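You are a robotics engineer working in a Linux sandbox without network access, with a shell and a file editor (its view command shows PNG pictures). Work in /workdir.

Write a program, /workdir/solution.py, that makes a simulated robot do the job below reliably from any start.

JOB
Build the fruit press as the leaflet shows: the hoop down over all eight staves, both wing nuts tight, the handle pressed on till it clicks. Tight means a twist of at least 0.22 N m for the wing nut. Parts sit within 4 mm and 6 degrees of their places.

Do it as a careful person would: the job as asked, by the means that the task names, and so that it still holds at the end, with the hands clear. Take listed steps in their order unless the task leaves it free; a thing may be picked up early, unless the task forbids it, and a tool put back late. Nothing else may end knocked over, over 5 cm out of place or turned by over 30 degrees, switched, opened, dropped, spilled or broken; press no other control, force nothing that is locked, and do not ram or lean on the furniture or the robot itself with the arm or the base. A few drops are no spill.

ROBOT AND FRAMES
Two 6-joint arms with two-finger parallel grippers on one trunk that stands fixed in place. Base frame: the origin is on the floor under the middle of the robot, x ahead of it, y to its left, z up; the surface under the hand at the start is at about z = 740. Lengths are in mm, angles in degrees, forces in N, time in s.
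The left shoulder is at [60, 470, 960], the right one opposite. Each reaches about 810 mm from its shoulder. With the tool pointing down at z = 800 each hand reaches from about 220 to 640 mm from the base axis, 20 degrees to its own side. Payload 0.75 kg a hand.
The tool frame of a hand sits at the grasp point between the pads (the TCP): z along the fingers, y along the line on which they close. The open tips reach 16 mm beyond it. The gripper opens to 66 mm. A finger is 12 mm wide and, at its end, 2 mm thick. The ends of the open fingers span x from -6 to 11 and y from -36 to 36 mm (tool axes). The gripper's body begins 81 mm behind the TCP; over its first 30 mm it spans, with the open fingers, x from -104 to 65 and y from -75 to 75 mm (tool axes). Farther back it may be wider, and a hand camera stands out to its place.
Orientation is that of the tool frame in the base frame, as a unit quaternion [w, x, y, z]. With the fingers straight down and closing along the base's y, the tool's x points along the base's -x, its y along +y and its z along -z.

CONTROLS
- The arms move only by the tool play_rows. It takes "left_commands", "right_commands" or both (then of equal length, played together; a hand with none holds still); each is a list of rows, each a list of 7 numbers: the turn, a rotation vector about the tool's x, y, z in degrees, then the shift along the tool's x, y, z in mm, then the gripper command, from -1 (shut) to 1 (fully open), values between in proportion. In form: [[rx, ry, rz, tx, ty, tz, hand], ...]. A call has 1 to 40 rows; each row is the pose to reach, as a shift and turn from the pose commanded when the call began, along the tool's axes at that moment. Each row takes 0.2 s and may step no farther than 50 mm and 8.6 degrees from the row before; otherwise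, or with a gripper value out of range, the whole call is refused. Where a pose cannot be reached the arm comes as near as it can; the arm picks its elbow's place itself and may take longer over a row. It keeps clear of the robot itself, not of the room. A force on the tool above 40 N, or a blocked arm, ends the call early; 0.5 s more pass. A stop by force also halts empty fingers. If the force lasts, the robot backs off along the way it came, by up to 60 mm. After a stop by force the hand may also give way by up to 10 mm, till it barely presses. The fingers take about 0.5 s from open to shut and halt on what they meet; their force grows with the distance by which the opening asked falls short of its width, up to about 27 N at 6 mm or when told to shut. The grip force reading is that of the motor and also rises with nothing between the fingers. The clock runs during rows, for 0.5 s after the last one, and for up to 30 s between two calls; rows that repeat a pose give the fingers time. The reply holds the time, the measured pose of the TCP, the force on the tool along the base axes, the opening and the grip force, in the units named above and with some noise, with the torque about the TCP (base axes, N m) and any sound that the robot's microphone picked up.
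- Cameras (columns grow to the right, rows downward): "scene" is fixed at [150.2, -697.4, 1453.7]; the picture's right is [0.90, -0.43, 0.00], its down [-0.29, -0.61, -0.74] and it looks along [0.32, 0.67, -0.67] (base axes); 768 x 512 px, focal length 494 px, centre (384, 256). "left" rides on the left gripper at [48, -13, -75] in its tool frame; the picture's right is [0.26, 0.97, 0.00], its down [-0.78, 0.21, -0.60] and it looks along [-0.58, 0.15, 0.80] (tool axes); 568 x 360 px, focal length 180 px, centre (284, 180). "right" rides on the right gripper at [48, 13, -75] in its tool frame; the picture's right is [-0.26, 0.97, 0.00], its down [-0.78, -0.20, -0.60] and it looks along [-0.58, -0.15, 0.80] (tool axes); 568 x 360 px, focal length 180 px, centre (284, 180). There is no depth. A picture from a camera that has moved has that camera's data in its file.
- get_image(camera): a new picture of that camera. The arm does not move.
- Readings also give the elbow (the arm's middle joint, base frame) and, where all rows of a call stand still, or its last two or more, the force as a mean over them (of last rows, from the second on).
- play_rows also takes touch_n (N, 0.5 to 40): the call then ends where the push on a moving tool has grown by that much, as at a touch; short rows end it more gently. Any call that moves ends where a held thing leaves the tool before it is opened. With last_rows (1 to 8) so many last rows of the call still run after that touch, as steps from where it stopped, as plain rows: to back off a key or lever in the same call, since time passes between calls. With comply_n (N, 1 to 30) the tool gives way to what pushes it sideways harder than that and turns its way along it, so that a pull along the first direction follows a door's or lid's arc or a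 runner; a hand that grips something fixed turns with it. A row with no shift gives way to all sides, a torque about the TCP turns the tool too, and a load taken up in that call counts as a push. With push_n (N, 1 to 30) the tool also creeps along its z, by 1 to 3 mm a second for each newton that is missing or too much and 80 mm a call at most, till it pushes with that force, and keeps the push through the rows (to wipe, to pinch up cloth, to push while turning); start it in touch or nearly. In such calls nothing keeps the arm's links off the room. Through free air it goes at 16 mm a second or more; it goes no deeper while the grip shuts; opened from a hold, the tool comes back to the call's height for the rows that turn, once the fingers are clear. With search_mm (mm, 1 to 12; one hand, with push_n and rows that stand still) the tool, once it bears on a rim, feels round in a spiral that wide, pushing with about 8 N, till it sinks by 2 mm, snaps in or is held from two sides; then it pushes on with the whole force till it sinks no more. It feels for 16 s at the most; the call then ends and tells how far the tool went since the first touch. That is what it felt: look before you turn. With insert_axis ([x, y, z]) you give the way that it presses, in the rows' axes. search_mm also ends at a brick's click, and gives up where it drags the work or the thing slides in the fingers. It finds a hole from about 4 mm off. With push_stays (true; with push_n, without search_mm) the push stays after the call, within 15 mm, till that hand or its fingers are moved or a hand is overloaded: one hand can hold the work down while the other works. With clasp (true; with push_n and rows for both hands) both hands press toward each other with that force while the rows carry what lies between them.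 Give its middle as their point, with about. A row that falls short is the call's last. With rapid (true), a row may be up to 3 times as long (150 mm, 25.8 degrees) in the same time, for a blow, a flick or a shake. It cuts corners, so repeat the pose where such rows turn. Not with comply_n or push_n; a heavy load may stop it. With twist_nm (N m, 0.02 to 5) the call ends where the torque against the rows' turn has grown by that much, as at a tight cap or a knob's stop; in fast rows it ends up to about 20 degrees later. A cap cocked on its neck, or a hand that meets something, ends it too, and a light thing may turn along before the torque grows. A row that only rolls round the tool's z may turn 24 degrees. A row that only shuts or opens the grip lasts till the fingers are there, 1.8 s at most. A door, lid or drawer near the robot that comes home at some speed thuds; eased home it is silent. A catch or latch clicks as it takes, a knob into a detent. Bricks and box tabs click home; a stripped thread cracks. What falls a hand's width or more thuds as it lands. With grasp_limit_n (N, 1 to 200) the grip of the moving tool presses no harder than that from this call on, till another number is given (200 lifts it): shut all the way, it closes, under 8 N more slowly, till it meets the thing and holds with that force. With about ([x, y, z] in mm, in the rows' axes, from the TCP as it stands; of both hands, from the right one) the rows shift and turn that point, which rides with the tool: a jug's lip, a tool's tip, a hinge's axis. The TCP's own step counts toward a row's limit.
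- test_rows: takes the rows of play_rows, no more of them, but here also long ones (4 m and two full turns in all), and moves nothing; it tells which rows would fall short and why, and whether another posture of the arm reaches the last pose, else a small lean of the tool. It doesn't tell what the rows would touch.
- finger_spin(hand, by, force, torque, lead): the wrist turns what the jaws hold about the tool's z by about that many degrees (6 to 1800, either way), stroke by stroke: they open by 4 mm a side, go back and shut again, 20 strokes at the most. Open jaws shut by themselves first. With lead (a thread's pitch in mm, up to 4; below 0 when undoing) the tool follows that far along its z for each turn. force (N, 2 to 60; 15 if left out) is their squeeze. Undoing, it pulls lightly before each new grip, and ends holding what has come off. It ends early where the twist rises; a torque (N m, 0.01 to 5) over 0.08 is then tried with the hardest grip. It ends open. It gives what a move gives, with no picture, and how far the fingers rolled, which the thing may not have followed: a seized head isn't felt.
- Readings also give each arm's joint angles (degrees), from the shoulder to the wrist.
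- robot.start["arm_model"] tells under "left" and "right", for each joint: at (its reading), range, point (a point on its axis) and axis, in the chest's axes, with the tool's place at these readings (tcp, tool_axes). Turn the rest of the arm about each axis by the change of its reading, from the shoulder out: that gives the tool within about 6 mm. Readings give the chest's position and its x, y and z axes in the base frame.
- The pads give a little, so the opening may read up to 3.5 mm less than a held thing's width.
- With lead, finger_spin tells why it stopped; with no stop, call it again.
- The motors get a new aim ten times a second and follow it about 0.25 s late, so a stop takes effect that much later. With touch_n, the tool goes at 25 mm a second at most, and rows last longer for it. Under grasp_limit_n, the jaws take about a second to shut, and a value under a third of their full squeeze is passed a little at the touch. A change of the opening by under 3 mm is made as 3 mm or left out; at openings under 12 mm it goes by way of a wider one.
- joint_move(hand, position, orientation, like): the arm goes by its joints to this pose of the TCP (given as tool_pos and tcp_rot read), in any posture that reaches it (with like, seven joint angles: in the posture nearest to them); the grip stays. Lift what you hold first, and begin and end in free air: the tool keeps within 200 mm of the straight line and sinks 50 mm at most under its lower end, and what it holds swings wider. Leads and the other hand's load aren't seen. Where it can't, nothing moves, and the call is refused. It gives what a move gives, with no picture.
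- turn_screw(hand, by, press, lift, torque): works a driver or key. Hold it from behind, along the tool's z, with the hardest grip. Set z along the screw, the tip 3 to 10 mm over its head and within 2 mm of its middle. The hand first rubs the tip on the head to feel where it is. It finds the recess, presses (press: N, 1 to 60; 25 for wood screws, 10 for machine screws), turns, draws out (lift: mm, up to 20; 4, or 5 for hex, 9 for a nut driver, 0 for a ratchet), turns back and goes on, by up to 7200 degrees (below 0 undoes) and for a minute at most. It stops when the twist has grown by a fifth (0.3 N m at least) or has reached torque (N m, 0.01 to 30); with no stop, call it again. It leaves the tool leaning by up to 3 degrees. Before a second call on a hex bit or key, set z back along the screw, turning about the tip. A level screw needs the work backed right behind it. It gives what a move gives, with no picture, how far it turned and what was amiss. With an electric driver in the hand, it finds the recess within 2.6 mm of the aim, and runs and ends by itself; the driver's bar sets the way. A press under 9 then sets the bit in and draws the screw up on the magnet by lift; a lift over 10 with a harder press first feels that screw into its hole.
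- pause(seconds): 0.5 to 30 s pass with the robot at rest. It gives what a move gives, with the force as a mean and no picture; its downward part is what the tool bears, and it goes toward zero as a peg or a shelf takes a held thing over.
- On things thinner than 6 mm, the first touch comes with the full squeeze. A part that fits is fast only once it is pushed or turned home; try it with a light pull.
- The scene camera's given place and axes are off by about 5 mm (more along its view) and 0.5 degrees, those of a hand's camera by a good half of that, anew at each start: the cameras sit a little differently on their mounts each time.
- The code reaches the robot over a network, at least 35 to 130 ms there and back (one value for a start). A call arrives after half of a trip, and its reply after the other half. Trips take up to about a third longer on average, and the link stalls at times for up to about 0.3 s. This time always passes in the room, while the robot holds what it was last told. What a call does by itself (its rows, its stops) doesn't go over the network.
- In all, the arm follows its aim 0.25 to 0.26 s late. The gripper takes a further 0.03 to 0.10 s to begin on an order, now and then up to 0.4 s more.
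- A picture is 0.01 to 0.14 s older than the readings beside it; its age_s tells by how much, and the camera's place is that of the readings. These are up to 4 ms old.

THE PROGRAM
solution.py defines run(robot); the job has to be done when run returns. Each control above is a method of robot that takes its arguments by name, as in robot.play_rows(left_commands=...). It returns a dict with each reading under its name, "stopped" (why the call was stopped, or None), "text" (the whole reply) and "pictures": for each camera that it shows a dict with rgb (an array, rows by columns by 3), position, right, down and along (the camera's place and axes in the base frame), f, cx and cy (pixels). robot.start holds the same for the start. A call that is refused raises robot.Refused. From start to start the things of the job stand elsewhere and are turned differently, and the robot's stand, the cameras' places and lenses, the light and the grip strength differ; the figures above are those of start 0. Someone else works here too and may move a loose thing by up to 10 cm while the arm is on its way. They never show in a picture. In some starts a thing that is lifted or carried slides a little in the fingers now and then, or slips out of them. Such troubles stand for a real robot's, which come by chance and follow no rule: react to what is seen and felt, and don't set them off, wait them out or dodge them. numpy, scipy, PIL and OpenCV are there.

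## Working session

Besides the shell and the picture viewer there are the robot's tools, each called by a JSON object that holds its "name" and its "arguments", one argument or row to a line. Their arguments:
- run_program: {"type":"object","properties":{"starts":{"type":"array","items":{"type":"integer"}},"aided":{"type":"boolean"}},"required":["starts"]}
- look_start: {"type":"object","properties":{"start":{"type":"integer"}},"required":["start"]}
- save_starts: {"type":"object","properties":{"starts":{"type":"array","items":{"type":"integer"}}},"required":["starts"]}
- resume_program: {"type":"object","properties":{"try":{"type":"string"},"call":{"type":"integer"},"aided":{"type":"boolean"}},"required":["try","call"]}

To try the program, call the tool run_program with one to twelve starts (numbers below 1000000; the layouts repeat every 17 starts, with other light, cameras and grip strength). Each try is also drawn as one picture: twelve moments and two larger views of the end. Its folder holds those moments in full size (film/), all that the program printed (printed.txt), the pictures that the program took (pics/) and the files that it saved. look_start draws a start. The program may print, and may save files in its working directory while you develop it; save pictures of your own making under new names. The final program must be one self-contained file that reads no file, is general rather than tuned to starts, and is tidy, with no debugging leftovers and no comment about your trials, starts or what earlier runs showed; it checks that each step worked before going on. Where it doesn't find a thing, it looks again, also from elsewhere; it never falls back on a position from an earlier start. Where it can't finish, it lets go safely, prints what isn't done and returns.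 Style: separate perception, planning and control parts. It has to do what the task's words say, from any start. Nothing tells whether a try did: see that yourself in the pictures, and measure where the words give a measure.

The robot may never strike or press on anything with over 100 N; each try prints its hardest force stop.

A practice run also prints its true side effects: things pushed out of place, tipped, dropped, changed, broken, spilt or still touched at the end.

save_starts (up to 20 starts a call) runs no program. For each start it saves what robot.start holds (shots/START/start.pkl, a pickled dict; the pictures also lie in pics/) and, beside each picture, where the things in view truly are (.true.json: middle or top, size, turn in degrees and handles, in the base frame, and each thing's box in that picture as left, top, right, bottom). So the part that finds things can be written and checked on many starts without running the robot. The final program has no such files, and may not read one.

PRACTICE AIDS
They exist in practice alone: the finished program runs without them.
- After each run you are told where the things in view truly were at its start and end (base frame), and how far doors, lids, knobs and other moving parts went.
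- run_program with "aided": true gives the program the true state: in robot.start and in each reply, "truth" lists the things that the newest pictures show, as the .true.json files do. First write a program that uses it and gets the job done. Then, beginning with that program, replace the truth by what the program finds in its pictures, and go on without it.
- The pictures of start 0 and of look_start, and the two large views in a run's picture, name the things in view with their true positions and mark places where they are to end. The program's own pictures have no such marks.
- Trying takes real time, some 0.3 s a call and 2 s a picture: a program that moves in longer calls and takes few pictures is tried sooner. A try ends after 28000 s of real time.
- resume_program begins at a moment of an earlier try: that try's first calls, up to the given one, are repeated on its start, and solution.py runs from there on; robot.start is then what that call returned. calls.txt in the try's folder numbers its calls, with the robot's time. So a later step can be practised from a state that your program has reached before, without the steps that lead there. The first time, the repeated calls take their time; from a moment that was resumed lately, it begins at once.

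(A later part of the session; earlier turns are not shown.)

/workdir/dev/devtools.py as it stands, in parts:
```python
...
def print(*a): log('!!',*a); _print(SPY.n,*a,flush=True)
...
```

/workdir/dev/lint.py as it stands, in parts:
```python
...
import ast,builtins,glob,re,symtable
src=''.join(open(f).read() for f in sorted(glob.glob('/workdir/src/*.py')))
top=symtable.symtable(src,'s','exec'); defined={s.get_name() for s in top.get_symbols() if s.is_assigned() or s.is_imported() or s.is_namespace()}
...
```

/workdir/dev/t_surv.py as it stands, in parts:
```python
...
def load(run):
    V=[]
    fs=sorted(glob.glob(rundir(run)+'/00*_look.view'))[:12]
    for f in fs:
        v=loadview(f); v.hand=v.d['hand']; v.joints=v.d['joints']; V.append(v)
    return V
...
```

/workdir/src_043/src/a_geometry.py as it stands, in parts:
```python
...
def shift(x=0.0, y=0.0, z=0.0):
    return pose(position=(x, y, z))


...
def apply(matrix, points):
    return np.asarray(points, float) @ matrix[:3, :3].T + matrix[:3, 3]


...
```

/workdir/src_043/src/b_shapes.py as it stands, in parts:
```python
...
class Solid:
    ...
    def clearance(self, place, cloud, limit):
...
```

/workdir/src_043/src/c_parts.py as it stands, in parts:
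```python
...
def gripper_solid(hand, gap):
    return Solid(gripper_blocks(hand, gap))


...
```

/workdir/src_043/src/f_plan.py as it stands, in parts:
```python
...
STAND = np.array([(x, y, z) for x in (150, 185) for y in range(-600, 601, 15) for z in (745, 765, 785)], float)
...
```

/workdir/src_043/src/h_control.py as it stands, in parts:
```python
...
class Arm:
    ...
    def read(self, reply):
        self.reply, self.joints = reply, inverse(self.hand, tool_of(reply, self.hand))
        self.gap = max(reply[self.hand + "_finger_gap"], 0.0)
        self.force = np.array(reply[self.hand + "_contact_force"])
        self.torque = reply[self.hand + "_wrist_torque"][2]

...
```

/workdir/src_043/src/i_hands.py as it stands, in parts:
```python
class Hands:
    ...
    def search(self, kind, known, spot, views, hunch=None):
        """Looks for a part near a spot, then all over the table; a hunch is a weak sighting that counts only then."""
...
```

```bash
cd /workdir && rm -rf src_043/src; cat > dev/t_body.py <<'EOF'
import sys,re,pickle,glob
exec(''.join(open(f).read() for f in sorted(glob.glob('/workdir/src/*.py'))))
np.set_printoptions(precision=1,suppress=True,linewidth=200)
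D=pickle.load(open('/workdir/runs/044_start51/body.pkl','rb')); D2=pickle.load(open('/workdir/runs/044_start59/body.pkl','rb'))
print('same',sum(a[2]==b[2] for a,b in zip(D,D2)),len(D))
import collections
print(collections.Counter(re.sub(r'[\d.,]+ ?','',d[2])[-150:] for d in D).most_common(12))
B=[]
for hand,tools,text in D:
    m=re.search(r"\(row (\d+): the arm would meet the robot's body; short by ([\d.]+) mm and ([\d.]+)",text)
    if m and int(m[1])>1: B.append((hand,shift(float(m[2]))@tools[int(m[1])-1],float(m[2]),float(m[3])))
print(len(B))
pickle.dump(B,open('/tmp/B.pkl','wb'))
for hand,t,s,a in sorted(B,key=lambda b:(b[1][2,3],b[1][1,3])):
    c=apply(t,gripper_solid(hand,50).corners); k=c[:,0].argmin()
    print(hand[0],t[:3,3],'z',t[:3,2]*10,'s',s,a,'least x corner',c[k],k//8,'clear',round(gripper_solid(hand,50).clearance(t,STAND,100)))
EOF
cd dev && python3 t_body.py
```

```text
same 420 420
[("left hand would fall short: row (row : the arm would meet the robot's body; short by mm and degrees; no clear posture reaches the last pose from here)", 143), ("ight hand would fall short: row (row : the arm would meet the robot's body; short by mm and degrees; no clear posture reaches the last pose from here)", 134), ('every row is in reach', 70), ('ht hand would fall short: row (row : joint at its end (is at the shoulder); short by mm and degrees; no clear posture reaches the last pose from here)', 18), ('ft hand would fall short: row (row : joint at its end (is at the shoulder); short by mm and degrees; no clear posture reaches the last pose from here)', 16), ("ot's body; short by mm and degrees; no clear posture reaches the last pose from here; it does with the tool turned by [-] degrees about the base axes)", 13), ("t's body; short by mm and degrees; no clear posture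 reaches the last pose from here; it does with the tool turned by [--] degrees about the base axes)", 8), ('ht hand would fall short: row (row : joint at its end (is at the shoulder); short by mm and degrees; another posture of the arm reaches the last pose)', 5), ('ft hand would fall short: row (row : joint at its end (is at the shoulder); short by mm and degrees; another posture of the arm reaches the last pose)', 3), ("bot's body; short by mm and degrees; no clear posture reaches the last pose from here; it does with the tool turned by [] degrees about the base axes)", 3), (' shoulder); short by mm and degrees; no clear posture reaches the last pose from here; it does with the tool turned by [] degrees about the base axes)', 2), ('houlder); short by mm and degrees; no clear posture reaches the last pose from here; it does with the tool turned by [--] degrees about the base axes)', 2)]
302
r [ 242.  -513.8  755. ] z [-1.4  2.1 -9.7] s 4.0 0.0 least x corner [ 179.4 -551.9  834.5] 0 clear -1
r [ 222.  -513.7  755. ] z [-1.6  3.3 -9.3] s 8.0 0.0 least x corner [ 169.  -536.2  829.4] 1 clear -5
r [ 232.  -496.3  755. ] z [-3.6 -4.2 -8.3] s 6.0 0.0 least x corner [ 168.1 -442.5  872.2] 2 clear -10
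r [ 220.  -487.9  755. ] z [-2.2 -3.2 -9.2] s 6.0 0.0 least x corner [ 169.3 -443.   825.3] 1 clear -5
r [ 255.  -444.4  755. ] z [ -0.1   0.3 -10. ] s 5.0 0.0 least x corner [ 181.  -430.3  832.5] 0 clear 2
r [ 255.  -443.6  755. ] z [  0.   0. -10.] s 5.0 0.0 least x corner [ 181.9 -468.6  855.7] 0 clear 2
r [ 252.  -436.3  755. ] z [-0.3  3.6 -9.3] s 8.0 0.0 least x corner [ 175.6 -459.4  829.9] 0 clear 1
r [ 226. -400.  755.] z [-1.5  4.6 -8.8] s 6.0 0.0 least x corner [ 172.2 -433.4  824.5] 1 clear -8
r [ 242.  -378.4  755. ] z [-1.5 -5.6 -8.1] s 4.0 0.0 least x corner [ 181.8 -303.6  807.5] 0 clear -3
r [ 205.  -371.7  755. ] z [-1.1 -2.4 -9.7] s 9.0 0.0 least x corner [ 110.8 -359.2  863.1] 2 clear -4
r [ 211.  -366.4  755. ] z [-4.8  1.7 -8.6] s 9.0 0.0 least x corner [ 181.  -395.8  812.2] 10 clear -1
r [ 248.  -364.2  755. ] z [ -0.2  -0.4 -10. ] s 4.0 0.0 least x corner [ 172.5 -288.   850.9] 2 clear 1
r [ 204.  -340.2  755. ] z [-3.6 -1.4 -9.2] s 8.0 0.0 least x corner [ 141.8 -302.7  879.3] 2 clear -6
r [ 191.  -316.3  755. ] z [-3.4 -3.7 -8.6] s 7.0 0.0 least x corner [ 125.4 -278.7  877.4] 2 clear -9
r [ 236.  -295.1  755. ] z [-1.8 -2.9 -9.4] s 4.0 0.0 least x corner [ 175.7 -284.2  844.1] 0 clear -3
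r [ 250.  -287.2  755. ] z [ -0.6  -0.1 -10. ] s 6.0 0.0 least x corner [ 182.  -311.   835.6] 0 clear 1
r [ 185.  -275.2  755. ] z [-5.8 -1.5 -8. ] s 7.0 0.0 least x corner [ 154.5 -243.   891.9] 2 clear -4
r [ 267.  -264.2  755. ] z [ 1.4  0.3 -9.9] s 5.0 0.0 least x corner [ 178.9 -291.8  843.8] 0 clear -1
r [ 256.  -223.5  755. ] z [ 3.3 -0.  -9.4] s 6.0 0.0 least x corner [ 137.8 -238.7  957.5] 4 clear -3
r [ 213.  -196.5  755. ] z [-2.   0.  -9.8] s 5.0 0.0 least x corner [ 129.1 -182.6  871.1] 2 clear -1
r [ 222.  -193.9  755. ] z [-3.6  0.  -9.3] s 8.0 0.0 least x corner [ 178.3 -198.5  853.8] 0 clear -7
r [ 237.  -192.9  755. ] z [ 0.7 -0.7 -9.9] s 5.0 0.0 least x corner [ 165.2 -230.2  854.3] 0 clear 1
r [ 183.  -176.9  755. ] z [-5.4  1.2 -8.3] s 5.0 0.0 least x corner [ 148.2 -217.3  888.6] 2 clear -4
r [ 229.  -170.1  755. ] z [-2.4 -0.7 -9.7] s 3.0 0.0 least x corner [ 172.3 -146.6  845.7] 0 clear -1
r [ 226.  -163.8  755. ] z [-3.3 -5.4 -7.7] s 6.0 0.0 least x corner [182.3 -84.2 816.2] 0 clear -6
r [ 198. -150.  755.] z [-5.1 -1.7 -8.4] s 8.0 0.0 least x corner [ 157.3 -104.8  885.4] 2 clear -8
r [ 217.  -137.9  755. ] z [-4.5 -0.4 -8.9] s 3.0 0.0 least x corner [ 182.1 -120.8  857.3] 0 clear -8
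r [ 297.  -133.9  755. ] z [ 1.2 -3.4 -9.4] s 5.0 0.0 least x corner [177.8 -71.6 864.5] 2 clear -5
r [ 220.  -132.2  755. ] z [-3.8 -2.9 -8.8] s 6.0 0.0 least x corner [ 179.8 -120.3  854.7] 0 clear -7
r [ 242.  -113.9  755. ] z [-3.3  5.9 -7.4] s 10.0 0.0 least x corner [ 177.2 -214.7  834.6] 2 clear -11
r [249.  -88.6 755. ] z [  0.5   0.4 -10. ] s 5.0 0.0 least x corner [177.  -72.9 844.1] 1 clear 1
r [275.  -73.8 755. ] z [ 3.6 -0.8 -9.3] s 7.0 0.0 least x corner [147.6 -57.6 951.8] 4 clear -7
l [236.  -51.5 755. ] z [-0.7 -3.6 -9.3] s 4.0 0.0 least x corner [173.2 -43.  829.2] 1 clear -6
l [225.  -38.4 755. ] z [-3.1 -4.7 -8.3] s 5.0 0.0 least x corner [176.   -8.9 848.4] 0 clear -10
r [229. -29. 755.] z [-2.5  4.9 -8.3] s 3.0 0.0 least x corner [173.5 -73.7 836.4] 0 clear -6
r [203.  -26.7 755. ] z [-1.1  0.5 -9.9] s 7.0 0.0 least x corner [109.1 -47.3 862.1] 2 clear 0
r [339.   -9.6 755. ] z [ 5.5 -3.  -7.8] s 5.0 0.0 least x corner [175.5  -0.6 812. ] 2 clear -3
l [243.   -9.6 755. ] z [ 1.3  0.  -9.9] s 5.0 0.0 least x corner [125.4 -44.  877.7] 2 clear 1
l [216.   -5.8 755. ] z [ -0.3   0.3 -10. ] s 8.0 0.0 least x corner [113.1 -12.  855.4] 2 clear 1
r [232.   -5.4 755. ] z [-1.6  2.5 -9.5] s 6.0 0.0 least x corner [170.  -49.8 833.6] 0 clear 2
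l [257.   21.2 755. ] z [  0.4   0.9 -10. ] s 7.0 0.0 least x corner [174.6  14.5 852.9] 0 clear 1
r [236.   43.6 755. ] z [-2.1  4.2 -8.8] s 10.0 0.0 least x corner [175.    3.1 836.4] 0 clear 3
l [257.   63.4 755. ] z [ 1.6 -1.7 -9.7] s 7.0 0.0 least x corner [175.6  59.8 837. ] 1 clear -3
l [194.  78. 755.] z [-2.6 -2.2 -9.4] s 4.0 0.0 least x corner [149.2  94.5 836.1] 1 clear -3
l [251.  100.6 755. ] z [ 1.7  4.2 -8.9] s 7.0 0.0 least x corner [170.4  29.1 963.8] 4 clear -8
l [262.  123.9 755. ] z [ 3.   4.4 -8.5] s 6.0 0.0 least x corner [155.8  54.6 952.8] 4 clear -9
l [234.  126.2 755. ] z [-1.4 -6.6 -7.4] s 8.0 0.0 least x corner [169.6 199.5 804.5] 0 clear -3
l [218.  139.9 755. ] z [-1.3 -5.5 -8.3] s 4.0 0.0 least x corner [167.1 161.4 831.1] 1 clear -8
l [239.  144.4 755. ] z [-0.3  1.2 -9.9] s 7.0 0.0 least x corner [150.3  79.1 847.6] 2 clear 0
r [281.  145.5 755. ] z [ 3.5  6.  -7.2] s 7.0 0.0 least x corner [156.1   9.1 899.9] 4 clear 0
l [244.  166.2 755. ] z [  0.   -0.1 -10. ] s 6.0 0.0 least x corner [156.  107.1 892.3] 2 clear 2
l [319.  177.3 755. ] z [ 2.7  0.8 -9.6] s 9.0 0.0 least x corner [180.8 154.3 857.1] 2 clear 0
l [190.  180.4 755. ] z [-3.   5.  -8.1] s 6.0 0.0 least x corner [119.3  98.2 849.6] 2 clear -11
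l [310.  190.1 755. ] z [ 1.9  3.  -9.3] s 6.0 0.0 least x corner [181.5 133.3 856.7] 2 clear -2
l [213.  195.7 755. ] z [-5.2  1.7 -8.4] s 5.0 0.0 least x corner [181.8 204.6 756.2] 5 clear -9
l [216.  197.6 755. ] z [ 0.  -2.2 -9.7] s 8.0 0.0 least x corner [110.3 242.4 884.9] 2 clear -3
l [203.  214.8 755. ] z [-3.4  1.7 -9.2] s 7.0 0.0 least x corner [160.8 192.3 840.1] 1 clear -1
l [302.  229.7 755. ] z [ 6.6  1.  -7.5] s 4.0 0.0 least x corner [122.6 238.9 906.5] 4 clear -11
l [200.  237.5 755. ] z [-3.1 -1.8 -9.4] s 4.0 0.0 least x corner [128.4 260.7 877.6] 2 clear -3
l [252.  251.7 755. ] z [ 0.2 -2.2 -9.7] s 8.0 0.0 least x corner [171.6 282.2 850. ] 0 clear -1
l [212.  256.3 755. ] z [-4.6  4.6 -7.6] s 4.0 0.0 least x corner [180.  212.4 800.7] 10 clear 2
l [238.  256.6 755. ] z [-1.7 -1.9 -9.7] s 6.0 0.0 least x corner [173.6 270.8 842.4] 0 clear 1
l [241.  267.7 755. ] z [-0.8  4.6 -8.9] s 3.0 0.0 least x corner [170.8 213.  818.7] 0 clear -2
l [233.  271.7 755. ] z [-0.8  0.8 -9.9] s 7.0 0.0 least x corner [171.  247.8 826.5] 1 clear 1
l [243. 291. 755.] z [-1.  -6.1 -7.8] s 5.0 0.0 least x corner [172.9 352.1 812.8] 0 clear -2
l [237.  324.2 755. ] z [ -0.1   0.6 -10. ] s 5.0 0.0 least x corner [168.  325.7 824. ] 1 clear 1
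l [280.  329.7 755. ] z [ 5.5  3.3 -7.6] s 6.0 0.0 least x corner [114.6 275.4 912.8] 4 clear -3
l [250.  336.1 755. ] z [-0.6  2.7 -9.6] s 6.0 0.0 least x corner [181.9 286.2 824.7] 0 clear -1
l [231.  377.5 755. ] z [-2.  -1.5 -9.7] s 5.0 0.0 least x corner [172.9 373.4 846.1] 0 clear -4
l [209.  406.7 755. ] z [-5.3  1.3 -8.4] s 7.0 0.0 least x corner [179.8 393.1 751.4] 8 clear -2
l [194.  411.1 755. ] z [-6.   1.1 -7.9] s 4.0 0.0 least x corner [171.8 388.6 747.7] 8 clear 1
l [265.  441.4 755. ] z [-1.1 -4.1 -9. ] s 9.0 0.0 least x corner [172.6 506.2 844.2] 2 clear -7
l [195.  442.6 755. ] z [-6.  -0.8 -8. ] s 5.0 0.0 least x corner [174.  418.  752.3] 8 clear -1
l [246.  443.4 755. ] z [-2.4  1.4 -9.6] s 8.0 0.0 least x corner [167.6 406.8 870. ] 2 clear -3
l [251.  514.8 755. ] z [ 1.3  5.9 -8. ] s 7.0 0.0 least x corner [171.3 427.7 804.6] 0 clear -9
l [241.  517.4 755. ] z [  0.   -0.6 -10. ] s 9.0 0.0 least x corner [175.6 497.1 848.2] 1 clear 1
r [ 230.  -502.7  765. ] z [-2.2 -4.1 -8.9] s 4.0 0.0 least x corner [ 173.  -445.2  838.7] 0 clear 8
r [ 231.  -463.2  765. ] z [-3.  -4.6 -8.4] s 5.0 0.0 least x corner [ 159.3 -391.2  866.9] 2 clear 0
r [ 246.  -368.2  765. ] z [-0.6 -3.1 -9.5] s 8.0 0.0 least x corner [ 176.1 -360.4  847.1] 0 clear 10
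r [ 291.  -366.9  765. ] z [ 2.  -3.7 -9.1] s 5.0 0.0 least x corner [ 179.1 -265.8  850.6] 2 clear 10
r [ 203.  -366.5  765. ] z [-6.1  1.8 -7.7] s 7.0 0.0 least x corner [ 181.4 -344.   766.4] 8 clear 0
r [ 256.  -361.3  765. ] z [ 0.3  1.  -9.9] s 6.0 0.0 least x corner [ 176.2 -377.8  862.3] 0 clear 10
r [ 238.  -345.8  765. ] z [-0.6 -3.6 -9.3] s 6.0 0.0 least x corner [ 166.7 -308.6  837.3] 0 clear 9
r [ 238.  -341.4  765. ] z [-0.1  5.9 -8.1] s 6.0 0.0 least x corner [ 168.2 -359.3  847.5] 0 clear 0
r [ 237.  -324.4  765. ] z [  0.3  -0.  -10. ] s 5.0 0.0 least x corner [ 168.7 -299.9  855. ] 1 clear 12
r [ 241.  -281.2  765. ] z [ -0.4   0.5 -10. ] s 9.0 0.0 least x corner [ 168.  -298.4  842.9] 0 clear 12
r [ 231. -272.  765.] z [-2.2 -2.4 -9.5] s 5.0 0.0 least x corner [ 171.5 -259.9  856.1] 0 clear 4
r [ 235.  -245.5  765. ] z [-1.3  1.2 -9.8] s 9.0 0.0 least x corner [ 169.8 -269.1  847.9] 0 clear 10
r [ 212.  -211.4  765. ] z [-2.2  3.3 -9.2] s 4.0 0.0 least x corner [ 131.  -236.6  881.3] 2 clear 4
r [ 266.  -209.6  765. ] z [ 1.6 -1.6 -9.7] s 4.0 0.0 least x corner [ 173.  -184.   849.3] 0 clear 8
r [ 233.  -207.3  765. ] z [-1.2 -1.8 -9.8] s 7.0 0.0 least x corner [ 168.8 -213.8  851.7] 0 clear 7
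r [ 251.  -206.6  765. ] z [ 1.6  1.2 -9.8] s 7.0 0.0 least x corner [ 136.  -173.6  890.5] 2 clear 8
r [ 257.  -200.6  765. ] z [ 1.1  0.3 -9.9] s 7.0 0.0 least x corner [ 168.7 -190.   857.2] 0 clear 10
r [ 278.  -193.8  765. ] z [ 0.1  4.9 -8.7] s 4.0 0.0 least x corner [ 179.4 -297.1  863.4] 2 clear 4
r [ 190.  -169.8  765. ] z [-4.3 -0.5 -9. ] s 6.0 0.0 least x corner [ 135.9 -154.1  897.4] 2 clear -3
r [ 207. -109.  765.] z [-3.5  4.  -8.5] s 5.0 0.0 least x corner [ 174.1 -123.4  851.9] 1 clear 2
r [305.  -89.7 765. ] z [ 1.5 -5.2 -8.4] s 7.0 0.0 least x corner [181.1 -12.3 858.4] 2 clear 3
r [212.  -88.7 765. ] z [-2.4 -3.2 -9.2] s 4.0 0.0 least x corner [134.7 -29.4 870.9] 2 clear 3
r [203.  -73.5 765. ] z [-5.2  0.2 -8.5] s 7.0 0.0 least x corner [178.9 -94.6 759.6] 8 clear 0
r [271.  -70.6 765. ] z [ 2.8 -5.1 -8.2] s 9.0 0.0 least x corner [161.4  36.6 943.1] 4 clear 2
r [252.  -54.3 765. ] z [ 1.1  0.8 -9.9] s 8.0 0.0 least x corner [167.1 -88.1 854.8] 0 clear 9
r [254. -52. 765.] z [ 0.8  1.4 -9.9] s 4.0 0.0 least x corner [168.3 -55.7 860.2] 0 clear 11
r [243.  -42.7 765. ] z [  0.   -0.6 -10. ] s 5.0 0.0 least x corner [166.6 -27.7 865.3] 0 clear 12
r [242.  -35.4 765. ] z [-1.4  4.5 -8.8] s 4.0 0.0 least x corner [176.7 -81.3 837.9] 0 clear 8
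r [222.  -33.4 765. ] z [-3.6  2.5 -9. ] s 8.0 0.0 least x corner [179.2 -75.  855.2] 0 clear 4
r [228.  -27.5 765. ] z [-2.2 -0.3 -9.7] s 8.0 0.0 least x corner [172.9 -52.1 856.3] 0 clear 7
r [295.  -19.3 765. ] z [ 7.  -0.8 -7.1] s 3.0 0.0 least x corner [100.7   0.3 895.7] 4 clear -7
r [341.  -16.5 765. ] z [ 6.1  1.3 -7.8] s 7.0 0.0 least x corner [169.2 -70.9 915.8] 4 clear 1
l [228.   29.9 765. ] z [-2.5  0.4 -9.7] s 8.0 0.0 least x corner [172.8   6.4 856.6] 0 clear 5
l [248.   48.7 765. ] z [ 1.8 -2.9 -9.4] s 4.0 0.0 least x corner [168.1 138.3 967. ] 4 clear 4
l [266.   64.2 765. ] z [ 3.1  3.1 -9. ] s 4.0 0.0 least x corner [153.3 -23.4 951.6] 4 clear 2
r [277.   64.5 765. ] z [ 2.8  1.1 -9.5] s 3.0 0.0 least x corner [175.4  67.  976.8] 4 clear 6
l [211.  105.5 765. ] z [-2.2  2.9 -9.3] s 9.0 0.0 least x corner [162.3  78.1 840.7] 1 clear 5
l [237.  106.6 765. ] z [-1.1  0.9 -9.9] s 5.0 0.0 least x corner [168.8 101.4 848.8] 0 clear 9
l [226.  107.3 765. ] z [-3.1  0.2 -9.5] s 6.0 0.0 least x corner [176.8 107.7 861.2] 0 clear 4
l [230.  119.8 765. ] z [-2.3  2.9 -9.3] s 4.0 0.0 least x corner [172.9 110.6 858. ] 0 clear 6
l [185.  126.5 765. ] z [-4.2 -0.3 -9.1] s 7.0 0.0 least x corner [131.6 108.7 897.4] 2 clear -1
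l [277.  138.6 765. ] z [ 3.9  5.5 -7.4] s 3.0 0.0 least x corner [142.8  23.2 919.5] 4 clear -7
l [285.  149.2 765. ] z [ 4.1  5.4 -7.4] s 5.0 0.0 least x corner [149.4  46.3 927. ] 4 clear 0
l [277.  166.7 765. ] z [ 2.7  3.3 -9. ] s 3.0 0.0 least x corner [176.1 156.5 843.2] 0 clear 6
l [236.  168.1 765. ] z [-0.4 -2.  -9.8] s 4.0 0.0 least x corner [169.3 148.8 849.6] 0 clear 7
l [228.  175.5 765. ] z [-1.6  5.6 -8.1] s 8.0 0.0 least x corner [174.8 128.5 826.8] 1 clear 0
l [232.  212.6 765. ] z [-1.3 -5.6 -8.2] s 6.0 0.0 least x corner [171.6 254.9 828.9] 1 clear -1
l [214.  233.4 765. ] z [-4.  -0.2 -9.2] s 6.0 0.0 least x corner [178.  203.7 864. ] 0 clear 3
l [217.  236.4 765. ] z [-5.6  1.  -8.2] s 9.0 0.0 least x corner [185.  241.1 767.2] 5 clear 1
l [207.  243.2 765. ] z [-6.   2.7 -7.6] s 5.0 0.0 least x corner [182.6 264.  769.6] 5 clear 2
l [220.  255.4 765. ] z [-3.5  4.2 -8.4] s 6.0 0.0 least x corner [178.4 185.5 838.2] 0 clear 2
l [221.  289.5 765. ] z [-3.6 -0.9 -9.3] s 7.0 0.0 least x corner [177.  279.2 864.7] 0 clear 5
l [256.  324.5 765. ] z [ 2.   0.2 -9.8] s 6.0 0.0 least x corner [162.3 323.  980.5] 4 clear 8
l [188.  324.8 765. ] z [-3.6  1.2 -9.2] s 4.0 0.0 least x corner [125.2 292.1 890.3] 2 clear -3
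l [238.  330.8 765. ] z [ -0.1  -0.3 -10. ] s 6.0 0.0 least x corner [166.9 306.1 842.6] 0 clear 9
l [228.  332.4 765. ] z [-2.5 -2.7 -9.3] s 8.0 0.0 least x corner [172.5 375.6 848.9] 0 clear 4
l [231.  352.7 765. ] z [-1.9 -2.1 -9.6] s 5.0 0.0 least x corner [170.6 366.7 853.5] 0 clear 8
l [238.  370.2 765. ] z [-0.8 -0.9 -9.9] s 6.0 0.0 least x corner [166.7 363.  847.7] 0 clear 10
< truncated lines 138-155 >
... s 6.0 0.0 least x corner [ 135.2 -347.9  909.6] 2 clear 6
r [ 237.  -325.3  790. ] z [-0.7  2.  -9.8] s 5.0 0.0 least x corner [ 163.9 -338.6  870.4] 0 clear 17
r [ 299. -316.  790.] z [ 2.7 -4.1 -8.7] s 7.0 0.0 least x corner [ 169.6 -229.   865.9] 2 clear 28
r [ 234.  -299.1  790. ] z [ -0.1  -0.2 -10. ] s 8.0 0.0 least x corner [ 166.6 -314.4  858.9] 1 clear 15
r [ 251.  -231.3  790. ] z [ 1.6  0.9 -9.8] s 7.0 0.0 least x corner [ 158.9 -222.1  878.6] 0 clear 21
r [ 218.  -230.7  790. ] z [-4.9  3.  -8.2] s 4.0 0.0 least x corner [ 185.7 -227.5  789.9] 8 clear 4
r [ 226.  -228.9  790. ] z [ -0.1   0.1 -10. ] s 6.0 0.0 least x corner [ 157.1 -234.2  858.9] 1 clear 12
r [ 249.  -225.5  790. ] z [ 1.4  1.3 -9.8] s 5.0 0.0 least x corner [ 159.  -256.6  875.7] 0 clear 18
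r [ 236.  -214.6  790. ] z [ -0.7  -0.7 -10. ] s 4.0 0.0 least x corner [ 166.  -187.9  869.9] 0 clear 17
r [ 221.  -214.1  790. ] z [  0.5   0.3 -10. ] s 7.0 0.0 least x corner [ 153.6 -200.5  879.2] 1 clear 14
r [ 235.  -169.7  790. ] z [ -0.7  -0.1 -10. ] s 9.0 0.0 least x corner [ 159.6 -101.1  891.6] 2 clear 19
r [ 325.  -165.7  790. ] z [ 3.5 -5.6 -7.5] s 9.0 0.0 least x corner [ 177.3 -107.2  859.5] 2 clear 19
r [ 291.  -160.7  790. ] z [ 5.  -1.1 -8.6] s 5.0 0.0 least x corner [ 142.  -165.8  971.6] 4 clear 20
r [ 232.  -156.9  790. ] z [-1.6 -2.6 -9.5] s 6.0 0.0 least x corner [ 169.1 -142.5  876.8] 0 clear 16
r [ 280.  -155.1  790. ] z [ 6.2 -0.8 -7.8] s 6.0 0.0 least x corner [ 103.  -122.6  941.1] 4 clear 8
r [ 244.  -142.6  790. ] z [ 2.8  1.7 -9.5] s 6.0 0.0 least x corner [ 136.3 -164.9  997.7] 4 clear 23
r [ 202.  -141.7  790. ] z [-2.8 -3.8 -8.8] s 6.0 0.0 least x corner [161.9 -90.8 858.2] 1 clear 3
r [ 255.  -120.5  790. ] z [ 2.7  0.2 -9.6] s 5.0 0.0 least x corner [ 153.7  -99.2 1000.9] 4 clear 19
r [ 301.  -107.1  790. ] z [ 6.7  0.2 -7.4] s 3.0 0.0 least x corner [118.3 -82.6 935.7] 4 clear 10
r [218.  -96.8 790. ] z [-4.4  4.9 -7.5] s 4.0 0.0 least x corner [ 181.7 -164.6  867.9] 0 clear 5
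r [208.  -89.3 790. ] z [ -0.1  -0.5 -10. ] s 6.0 0.0 least x corner [103.2 -92.4 888.5] 2 clear 13
r [226.  -85.8 790. ] z [ 0.2 -2.8 -9.6] s 6.0 0.0 least x corner [121.  -18.8 910.6] 2 clear 21
r [245.  -68.2 790. ] z [ 0.8 -2.2 -9.7] s 7.0 0.0 least x corner [161.4 -58.6 885. ] 0 clear 25
r [250. -68. 790.] z [ 2.7  1.  -9.6] s 6.0 0.0 least x corner [142.  -94.7 997. ] 4 clear 18
r [226.  -47.7 790. ] z [ 2.9  2.  -9.4] s 6.0 0.0 least x corner [ 122.3  -62.6 1000.4] 4 clear 21
l [220.  -47.5 790. ] z [-3.  -6.3 -7.1] s 6.0 0.0 least x corner [161.9  -8.  915.6] 2 clear 9
l [208.  -33.6 790. ] z [-1.  -3.3 -9.4] s 6.0 0.0 least x corner [145.7 -13.4 862.4] 1 clear 5
l [233.  -18.2 790. ] z [ 1.6  0.6 -9.9] s 7.0 0.0 least x corner [149.5 -22.4 869.9] 1 clear 16
r [225.  -18.1 790. ] z [-2.3  1.  -9.7] s 5.0 0.0 least x corner [162.2  30.3 910.1] 2 clear 14
r [263.  -11.6 790. ] z [ 4.8  3.6 -8. ] s 7.0 0.0 least x corner [ 114.9 -103.4  947.6] 4 clear 12
r [238.   13.7 790. ] z [-0.   2.2 -9.8] s 6.0 0.0 least x corner [163.8  16.6 868.6] 0 clear 16
r [200.   21.8 790. ] z [-3.8  4.9 -7.8] s 10.0 0.0 least x corner [168.  -11.2 872.1] 1 clear -1
l [245.   22.3 790. ] z [ 0.5 -1.3 -9.9] s 7.0 0.0 least x corner [162.3  24.6 887.8] 0 clear 16
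l [226.   53.4 790. ] z [-2.   0.  -9.8] s 6.0 0.0 least x corner [166.1  69.7 880.2] 0 clear 9
l [231.   75.1 790. ] z [-1.7 -0.  -9.9] s 5.0 0.0 least x corner [168.3  66.7 877.6] 0 clear 15
l [240.  77. 790.] z [-0.5  1.5 -9.9] s 8.0 0.0 least x corner [165.1  61.2 868.2] 0 clear 14
l [318.   96.3 790. ] z [ 4.2 -1.6 -8.9] s 8.0 0.0 least x corner [163.7 113.3 867.4] 2 clear 32
l [230.   98.3 790. ] z [-1.8  1.9 -9.7] s 4.0 0.0 least x corner [167.9  63.9 873.3] 0 clear 8
l [246.  99. 790.] z [ 0.8 -2.4 -9.7] s 8.0 0.0 least x corner [161.1 120.8 881.8] 0 clear 25
l [252.  110.1 790. ] z [ 2.1 -1.1 -9.7] s 8.0 0.0 least x corner [157.4 144.2 869.3] 0 clear 18
l [239.  118.6 790. ] z [-0.4  1.1 -9.9] s 7.0 0.0 least x corner [163.6 108.6 868.7] 0 clear 14
l [270. 132. 790.] z [ 4.3 -1.2 -9. ] s 8.0 0.0 least x corner [126.7  93.6 879.8] 2 clear 23
l [215.  152.5 790. ] z [ 0.5  3.9 -9.2] s 7.0 0.0 least x corner [102.6  91.3 907. ] 2 clear 19
l [244.  166.7 790. ] z [ 1.1 -1.3 -9.8] s 6.0 0.0 least x corner [160.5 148.3 885.4] 0 clear 20
l [299.  178.2 790. ] z [ 1.9  6.  -7.8] s 7.0 0.0 least x corner [179.7  69.7 853.8] 2 clear 22
l [233.  187.6 790. ] z [-1.5  0.6 -9.9] s 7.0 0.0 least x corner [166.8 191.3 877.1] 0 clear 11
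l [235.  199.4 790. ] z [-1.1 -1.2 -9.9] s 3.0 0.0 least x corner [165.8 221.6 871.9] 0 clear 13
l [222.  205.1 790. ] z [-1.5 -1.6 -9.8] s 8.0 0.0 least x corner [169.6 263.5 866.3] 0 clear 11
l [235.  213.6 790. ] z [-0.9 -3.2 -9.4] s 3.0 0.0 least x corner [166.7 226.2 872.9] 0 clear 21
l [241.  253.2 790. ] z [-0.1 -4.7 -8.8] s 3.0 0.0 least x corner [165.7 279.7 862.9] 0 clear 24
l [234.  266.5 790. ] z [ -0.5  -0.2 -10. ] s 8.0 0.0 least x corner [165.8 299.7 869. ] 0 clear 13
l [234.  270.4 790. ] z [ 0.7  1.5 -9.9] s 8.0 0.0 least x corner [162.1 299.4 891.9] 0 clear 16
l [209.  307.8 790. ] z [-0.3  1.5 -9.9] s 7.0 0.0 least x corner [144.2 278.3 856.7] 1 clear 9
l [214.  343.3 790. ] z [-2.7 -5.7 -7.8] s 6.0 0.0 least x corner [175.6 368.1 872.2] 1 clear 4
l [231. 356. 790.] z [-1.1 -1.9 -9.8] s 5.0 0.0 least x corner [150.3 323.2 904.6] 2 clear 17
l [264.  356.4 790. ] z [ 0.7  4.9 -8.7] s 8.0 0.0 least x corner [163.8 243.9 875.8] 2 clear 26
l [225.  377.1 790. ] z [-3.  -2.6 -9.2] s 5.0 0.0 least x corner [175.4 414.5 878.5] 0 clear 12
l [243.  388.6 790. ] z [  0.   -0.1 -10. ] s 5.0 0.0 least x corner [164.2 394.1 890.8] 0 clear 15
l [236.  395.5 790. ] z [-0.8 -3.7 -9.2] s 4.0 0.0 least x corner [169.1 453.4 854.4] 0 clear 15
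l [210.  400.6 790. ] z [-6.2  2.3 -7.5] s 8.0 0.0 least x corner [183.9 384.2 784.8] 5 clear 3
l [222.  408.2 790. ] z [-2.8  5.3 -8. ] s 8.0 0.0 least x corner [175.5 328.  848.2] 0 clear 7
l [219. 436. 790.] z [-4.2  0.5 -9.1] s 5.0 0.0 least x corner [179.8 441.7 892. ] 0 clear 2
l [238.  446.7 790. ] z [ -0.9  -0.3 -10. ] s 6.0 0.0 least x corner [168.6 455.1 872.5] 0 clear 21
l [265.  474.2 790. ] z [ -0.   -0.1 -10. ] s 9.0 0.0 least x corner [160.9 455.9 887.6] 2 clear 37
l [213.  475.5 790. ] z [-3.6  1.1 -9.3] s 5.0 0.0 least x corner [174.3 484.3 879.2] 1 clear 4
l [238.  490.3 790. ] z [-0.4 -1.4 -9.9] s 6.0 0.0 least x corner [164.  576.  878.8] 2 clear 21
l [224.  493.9 790. ] z [ -0.8  -0.4 -10. ] s 4.0 0.0 least x corner [165.4 489.1 863.4] 1 clear 22
l [234.  506.5 790. ] z [-1.4 -5.8 -8. ] s 8.0 0.0 least x corner [169.  572.1 848.8] 0 clear 13
l [211.  519.5 790. ] z [-4.8  1.4 -8.7] s 3.0 0.0 least x corner [183.4 526.8 894.3] 0 clear 3
r [ 239.  -508.9  850. ] z [ 2.1  1.9 -9.6] s 7.0 0.0 least x corner [ 140.7 -523.   930.9] 0 clear 40
r [ 224.  -497.2  850. ] z [ -0.3   0.  -10. ] s 4.0 0.0 least x corner [ 148.3 -488.7  928.6] 0 clear 48
r [ 214. -481.  850.] z [-1.7 -6.1 -7.7] s 6.0 0.0 least x corner [ 152.3 -434.7  925.7] 0 clear 37
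r [ 188.  -480.4  850. ] z [-2.1 -6.7 -7.1] s 4.0 0.0 least x corner [ 104.8 -395.2  930.8] 2 clear 31
r [ 200. -475.  850.] z [-3.2 -5.1 -8. ] s 4.0 0.0 least x corner [ 138.1 -373.   930.4] 2 clear 36
r [ 185.  -472.8  850. ] z [-3.8 -4.4 -8.1] s 7.0 0.0 least x corner [ 124.2 -416.5  967.7] 2 clear 32
r [ 198.  -464.4  850. ] z [-1.2  3.9 -9.1] s 8.0 0.0 least x corner [ 143.6 -479.5  925.3] 1 clear 37
r [ 203.  -409.9  850. ] z [-3.1  1.4 -9.4] s 7.0 0.0 least x corner [ 152.4 -432.   944.5] 0 clear 45
r [ 205.  -403.1  850. ] z [-1.5 -2.5 -9.6] s 9.0 0.0 least x corner [ 140.2 -397.5  938. ] 0 clear 41
r [ 223.  -400.4  850. ] z [ 0.6  1.6 -9.9] s 3.0 0.0 least x corner [ 140.7 -345.7  992.5] 2 clear 41
r [ 210.  -390.7  850. ] z [ 3.  -6.  -7.4] s 8.0 0.0 least x corner [  96.8 -250.8 1001.1] 4 clear 40
r [ 215.  -371.8  850. ] z [ 2.  -1.1 -9.7] s 7.0 0.0 least x corner [ 122.6 -340.9  931.4] 0 clear 41
r [ 201.  -358.7  850. ] z [-4.5  2.5 -8.6] s 5.0 0.0 least x corner [ 156.2 -358.3  986.8] 2 clear 37
r [ 201.  -353.5  850. ] z [ -0.2  -0.7 -10. ] s 5.0 0.0 least x corner [ 132.5 -350.5  919.4] 1 clear 45
r [ 193.  -338.4  850. ] z [ 1.2  1.7 -9.8] s 3.0 0.0 least x corner [ 118.  -342.2  934. ] 1 clear 40
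r [ 187.  -336.7  850. ] z [ 2.3 -2.6 -9.4] s 3.0 0.0 least x corner [ 100.8 -311.5 1067.1] 4 clear 34
r [ 204.  -327.3  850. ] z [ 0.8 -1.6 -9.8] s 8.0 0.0 least x corner [ 107.5 -245.7  968.8] 2 clear 46
r [ 199.  -260.4  850. ] z [ -0.4  -0.2 -10. ] s 9.0 0.0 least x corner [ 131.7 -255.8  920.5] 1 clear 48
r [ 213.  -220.6  850. ] z [ 1.   1.5 -9.8] s 5.0 0.0 least x corner [ 125.  -237.8  941.4] 0 clear 39
r [ 208.  -217.8  850. ] z [  0.1   0.5 -10. ] s 6.0 0.0 least x corner [ 134.2 -192.8  951.7] 0 clear 45
r [ 214.  -212.3  850. ] z [ -0.1  -0.2 -10. ] s 6.0 0.0 least x corner [ 136.7 -202.6  926.9] 0 clear 48
r [ 198.  -200.2  850. ] z [ 2.4 -3.  -9.3] s 8.0 0.0 least x corner [ 105.3 -108.4 1045.5] 4 clear 34
r [ 202.  -191.4  850. ] z [-0.   1.2 -9.9] s 6.0 0.0 least x corner [ 142.8 -173.   920.7] 1 clear 43
r [ 213.  -148.1  850. ] z [-0.5 -5.9 -8. ] s 5.0 0.0 least x corner [142.5 -80.  898.8] 0 clear 37
r [ 212.  -137.7  850. ] z [-1.7 -2.5 -9.5] s 10.0 0.0 least x corner [149.8 -95.1 929.3] 0 clear 43
r [ 211.  -134.6  850. ] z [  0.4   0.6 -10. ] s 9.0 0.0 least x corner [ 132.3 -115.8  949.3] 0 clear 44
r [196.  -97.4 850. ] z [-3.2  6.  -7.3] s 6.0 0.0 least x corner [ 156.2 -146.4  919.8] 1 clear 31
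l [171.  -92.5 850. ] z [ 0.1 -4.5 -8.9] s 5.0 0.0 least x corner [100.3 -43.1 927.1] 1 clear 33
r [219.  -71.6 850. ] z [ 4.  -1.  -9.1] s 5.0 0.0 least x corner [  89.4  -76.1 1045.9] 4 clear 33
r [215.  -65.7 850. ] z [-0.2 -1.5 -9.9] s 7.0 0.0 least x corner [143.5 -24.8 922.1] 0 clear 44
r [182.  -61.8 850. ] z [-4.   0.4 -9.2] s 4.0 0.0 least x corner [144.6 -65.8 940. ] 1 clear 41
r [215.  -50.3 850. ] z [ 5.4 -2.4 -8.1] s 7.0 0.0 least x corner [  51.4    8.6 1008. ] 4 clear 41
l [181.  -18.6 850. ] z [-1.7 -2.  -9.7] s 9.0 0.0 least x corner [124.   -8.1 928.5] 1 clear 39
l [211.   -8.4 850. ] z [-4.5 -5.3 -7.2] s 9.0 0.0 least x corner [175.8  62.3 925.9] 0 clear 46
l [178.   -2.3 850. ] z [-0.3 -1.5 -9.9] s 6.0 0.0 least x corner [110.    2.8 919.8] 1 clear 40
r [196.    3.5 850. ] z [ -0.3   0.2 -10. ] s 6.0 0.0 least x corner [128.6  11.1 920.2] 1 clear 47
r [224.    6.6 850. ] z [ 4.8  3.5 -8.1] s 4.0 0.0 least x corner [  72.5  -72.4 1011.3] 4 clear 33
l [215.   14.5 850. ] z [-1.4 -5.9 -7.9] s 7.0 0.0 least x corner [149.2  76.7 911.5] 0 clear 38
l [215.   24.8 850. ] z [ 1.3  0.6 -9.9] s 7.0 0.0 least x corner [124.3  26.3 940.4] 0 clear 42
r [180.   24.9 850. ] z [-3.8  4.  -8.4] s 8.0 0.0 least x corner [140.7 -16.1 929.3] 1 clear 33
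l [210.  41. 850.] z [ 1.6  2.4 -9.6] s 8.0 0.0 least x corner [118.9  39.2 940. ] 0 clear 40
l [197.   53.1 850. ] z [ 1.  -0.3 -9.9] s 7.0 0.0 least x corner [126.3  35.6 935.9] 1 clear 41
l [191.   55.1 850. ] z [-3.7 -0.6 -9.3] s 7.0 0.0 least x corner [158.6  41.7 937.3] 1 clear 45
l [190.   61.2 850. ] z [ -0.3  -0.1 -10. ] s 6.0 0.0 least x corner [125.5  39.6 919.9] 1 clear 47
l [190.   63.5 850. ] z [-0.   2.8 -9.6] s 6.0 0.0 least x corner [124.4  21.7 909. ] 1 clear 36
l [215.   79.3 850. ] z [ 5.9  2.6 -7.6] s 7.0 0.0 least x corner [ 40.2  20.1 995.4] 4 clear 41
l [170.  111.8 850. ] z [-5.1 -2.5 -8.2] s 4.0 0.0 least x corner [140.1 123.1 844.8] 5 clear 40
l [174.  159.9 850. ] z [-1.6  3.2 -9.3] s 8.0 0.0 least x corner [124.2 177.4 945.9] 0 clear 34
l [228.  194.7 850. ] z [ 5.6  3.3 -7.6] s 8.0 0.0 least x corner [ 61.7 111.8 993.8] 4 clear 35
l [177.  221.4 850. ] z [-1.6  3.3 -9.3] s 5.0 0.0 least x corner [ 88.1 180.8 955.6] 2 clear 34
l [178.  223.6 850. ] z [-0.6 -0.9 -9.9] s 6.0 0.0 least x corner [112.  227.1 921.8] 1 clear 43
l [212.  238.3 850. ] z [  0.6  -0.7 -10. ] s 4.0 0.0 least x corner [128.4 229.7 946.7] 0 clear 42
l [171. 249. 850.] z [-4.8  0.2 -8.8] s 5.0 0.0 least x corner [133.8 200.6 980.3] 2 clear 32
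l [210.  313.2 850. ] z [  0.  -0. -10.] s 8.0 0.0 least x corner [134.6 337.7 950.7] 0 clear 46
l [178.  355.7 850. ] z [-1.  -0.5 -9.9] s 6.0 0.0 least x corner [109.4 349.8 933.3] 0 clear 47
l [212.  362.9 850. ] z [-1.6 -4.  -9. ] s 4.0 0.0 least x corner [152.7 426.4 916.6] 0 clear 38
l [192.  373.6 850. ] z [-0.6 -2.9 -9.5] s 8.0 0.0 least x corner [121.4 383.7 931.2] 0 clear 43
l [202.  387.9 850. ] z [-5.   4.2 -7.6] s 6.0 0.0 least x corner [175.8 333.7 926.8] 1 clear 37
l [204.  399.7 850. ] z [-2.9 -1.6 -9.4] s 8.0 0.0 least x corner [153.4 429.6 940.7] 0 clear 43
l [213.  400.3 850. ] z [-3.1  5.9 -7.4] s 5.0 0.0 least x corner [163.6 327.7 915.4] 0 clear 41
l [219.  418.8 850. ] z [-0.1  2.2 -9.8] s 5.0 0.0 least x corner [144.  416.8 927.9] 0 clear 49
l [206.  444.3 850. ] z [ 0.6  1.  -9.9] s 4.0 0.0 least x corner [131.9 448.5 938.6] 1 clear 41
l [231.  447.9 850. ] z [ 1.1 -0.5 -9.9] s 5.0 0.0 least x corner [144.2 444.6 942.6] 0 clear 45
l [204.  449.5 850. ] z [  0.2   0.1 -10. ] s 8.0 0.0 least x corner [133.3 458.8 941. ] 1 clear 46
l [207. 466. 850.] z [-3.1 -3.7 -8.8] s 5.0 0.0 least x corner [155.7 502.8 939.5] 0 clear 40
l [193.  470.1 850. ] z [-1.2  3.1 -9.4] s 9.0 0.0 least x corner [138.6 431.5 916.3] 1 clear 34
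l [210. 494. 850.] z [-5.3  3.5 -7.8] s 8.0 0.0 least x corner [178.3 487.8 847.3] 5 clear 40
l [194.  494.9 850. ] z [-5.2  1.1 -8.5] s 4.0 0.0 least x corner [157.2 510.6 988.2] 2 clear 38
l [220.  503.1 850. ] z [-0.7  0.9 -9.9] s 6.0 0.0 least x corner [153.6 468.7 928. ] 0 clear 50
l [227.  506.7 850. ] z [ 0.8 -1.3 -9.9] s 7.0 0.0 least x corner [143.7 531.1 942.6] 0 clear 43
l [179.  507.3 850. ] z [-3.1  5.7 -7.6] s 7.0 0.0 least x corner [108.5 428.1 947.3] 2 clear 31
l [210.  510.8 850. ] z [-2.1 -2.9 -9.3] s 8.0 0.0 least x corner [151.  541.  935.4] 0 clear 39
l [226.  512.6 850. ] z [ -0.2   0.6 -10. ] s 6.0 0.0 least x corner [149.4 496.2 926.5] 0 clear 48
r [ 191.  -512.2  930. ] z [ 5.   2.3 -8.3] s 7.0 0.0 least x corner [  37.7 -540.6 1105.8] 4 clear 100
r [ 195.  -481.8  930. ] z [ 2.5 -4.7 -8.5] s 5.0 0.0 least x corner [  93.7 -440.8  996.9] 0 clear 100
r [ 173.  -462.1  930. ] z [ -0.5  -0.1 -10. ] s 7.0 0.0 least x corner [  97.9 -456.1 1009.4] 0 clear 100
r [ 181.  -453.1  930. ] z [ 4.4 -0.  -9. ] s 3.0 0.0 least x corner [  43.4 -478.8 1118.7] 4 clear 100
l [185.  501.4 930. ] z [ 1.5 -1.3 -9.8] s 7.0 0.0 least x corner [  96.7  493.1 1020.9] 0 clear 100
l [189.  501.9 930. ] z [ 4.2 -3.7 -8.3] s 5.0 0.0 least x corner [  50.7  565.4 1109. ] 4 clear 100
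l [207.  505.8 930. ] z [ 2.6  1.7 -9.5] s 5.0 0.0 least x corner [  70.4  469.2 1030.3] 2 clear 100
l [173.  506.3 930. ] z [-1.2 -3.5 -9.3] s 7.0 0.0 least x corner [ 103.8  536.6 1009.2] 0 clear 100
l [179.  508.3 930. ] z [ 0.4  6.6 -7.5] s 7.0 0.0 least x corner [106.5 441.  989.9] 1 clear 100
```

```bash
cd /workdir && cat > dev/t_body2.py <<'EOF'
import sys,re,pickle,glob
exec(''.join(open(f).read() for f in sorted(glob.glob('/workdir/src/*.py'))))
np.set_printoptions(precision=1,suppress=True,linewidth=200)
B=[b for b in pickle.load(open('/tmp/B.pkl','rb')) if b[1][2,3]<900]
TABLE_Z=0
def cloud(prof): return np.array([(x,y,z) for x,z in prof for y in range(-660,661,10)],float)
def margin(hand,t,c):
    S=gripper_solid(hand,50); lo,hi=-120,120
    for _ in range(8):
        m=(lo+hi)/2
        if S.clearance(shift(m)@t,c,8)>1: hi=m
        else: lo=m
        if m==0 and hi==0: lo=-40
    return hi
def test(name,prof):
    c=cloud(prof); r=np.array([margin(h,t,c) for h,t,_,_ in B]); low=np.array([t[2,3]<800 for _,t,_,_ in B])
    print(name,'low',np.percentile(r[low],[0,2,10,50,90,100]),'high',np.percentile(r[~low],[0,2,10,50,90,100]))
def wall(x0,z0,xt,zt):
    return [(x0,z) for z in np.arange(z0,730,-15)]+[(x0+(xt-x0)*s,z0+(zt-z0)*s) for s in np.linspace(0,1,9)[1:]]+[(x0-20,z) for z in np.arange(z0,730,-15)]
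test('now',[(x,z) for x in (150,185) for z in (745,765,785)])
for a in [(180,850,130,950),(180,860,130,950),(180,860,140,950),(182,865,140,960),(178,870,120,900),(178,880,120,900),(180,855,100,1000)]:
    test(a,wall(*a))
EOF
cd dev && python3 t_body2.py
```

```text
now low [-39.7 -39.7 -39.7 -15.9   3.8  19.7] high [-39.7 -39.7 -39.7 -39.7 -39.7 -39.7]
(180, 850, 130, 950) low [-9.1 -5.   2.8 13.1 38.4 76.9] high [-4.7 -1.6  0.9 16.9 51.9 94.7]
(180, 860, 130, 950) low [-7.8 -4.7  4.7 15.  40.4 77.8] high [-1.9 -1.7  2.8 21.6 52.9 98.4]
(180, 860, 140, 950) low [-7.8 -4.7  4.7 15.  42.5 77.8] high [ -1.6   1.4   5.6  23.4  57.9 100.3]
(182, 865, 140, 960) low [-4.7 -2.9  6.6 18.8 44.4 84.4] high [  0.9   2.8   8.4  29.1  61.7 105. ]
(178, 870, 120, 900) low [-10.6  -6.6   1.9  13.6  35.7  80.6] high [ -7.8  -4.9  -1.8  11.2  38.1 101.2]
(178, 880, 120, 900) low [-11.2  -6.3   2.8  15.   40.5  79.7] high [ -3.4  -2.3   2.1  14.1  47.4 107.8]
(180, 855, 100, 1000) low [-8.8 -4.6  3.8 14.1 36.7 76.9] high [-4.4 -3.3  0.9 14.1 51.9 96.6]
```

```bash
cd /workdir && grep -H "!!\|NOT IN" runs/043_start*/log.txt | grep -v start51 | sed 's/runs.043_//; s/.log.txt//' | cut -c1-170; for s in 55 58 65 66 64 52 53 57 60 62 59; do tail -n 1 runs/043_start$s/log.txt; done | tr '\n' ';'
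```

```text
start52:64 !! Trying again: the nut is not where it was.
start52:682 == NOT IN head [[ 0.5  1.1 23. ]
start52:1091 !! The press is built.
start53:1039 !! The press is built.
start55:94 !! Trying again: the nut lies otherwise than it seemed.
start55:1121 !! The press is built.
start57:62 !! Trying again: the nut lies otherwise than it seemed.
start57:714 !! Trying again: the foot is not where it was.
start57:1205 !! The press is built.
start58:99 !! Trying again: the nut is not where it was.
start58:931 == NOT IN nut [[1.4 0.2 4.4]]
start58:1130 !! The press is built.
start59:63 !! Trying again: the nut lies otherwise than it seemed.
start59:71 !! Trying again: the arm fell short of a pose.
start59:1121 !! The press is built.
start60:61 !! Trying again: the nut lies otherwise than it seemed.
start60:1015 == NOT IN handle [[-0.5 -2.4 14.4]]
start60:1059 !! The press is built.
start62:30 !! Trying again: the nut lies otherwise than it seemed.
start62:96 !! Trying again: the disc is not where it was.
start62:1149 !! The press is built.
start64:712 == NOT IN nut [[ 1.8 -3.   4.7]]
start64:881 !! Trying again: the nut is not on its post.
start64:1071 == NOT IN handle [[0.3 0.6 8.8]]
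start64:1113 !! The press is built.
start65:66 !! Trying again: the nut lies otherwise than it seemed.
start65:101 !! Trying again: the nut lies otherwise than it seemed.
start65:117 !! Trying again: stopped in row 1 (right hand): the held thing left the tool; the commanded pose is now the measured one.
start65:118 !! Trying again: stopped in row 1 (right hand): the held thing left the tool; the commanded pose is now the measured one.
start65:179 !! Trying again: stopped in row 10 (right hand): the held thing left the tool; the commanded pose is now the measured one.
start65:1214 !! The press is built.
start66:1027 !! Trying again: the nut lies otherwise than it seemed.
start66:1031 !! Trying again: the nut is not where it was.
start66:1198 !! Trying again: the nut is stuck above the bar.
start66:1274 !! The press is built.
1122 cpu 265.01;1131 cpu 458.23;1215 cpu 352.73;1275 cpu 245.63;1114 cpu 216.04;1092 cpu 243.64;1040 cpu 203.55;1206 cpu 272.02;1060 cpu 184.02;1150 cpu 202.72;1122 cpu 241.42;
```

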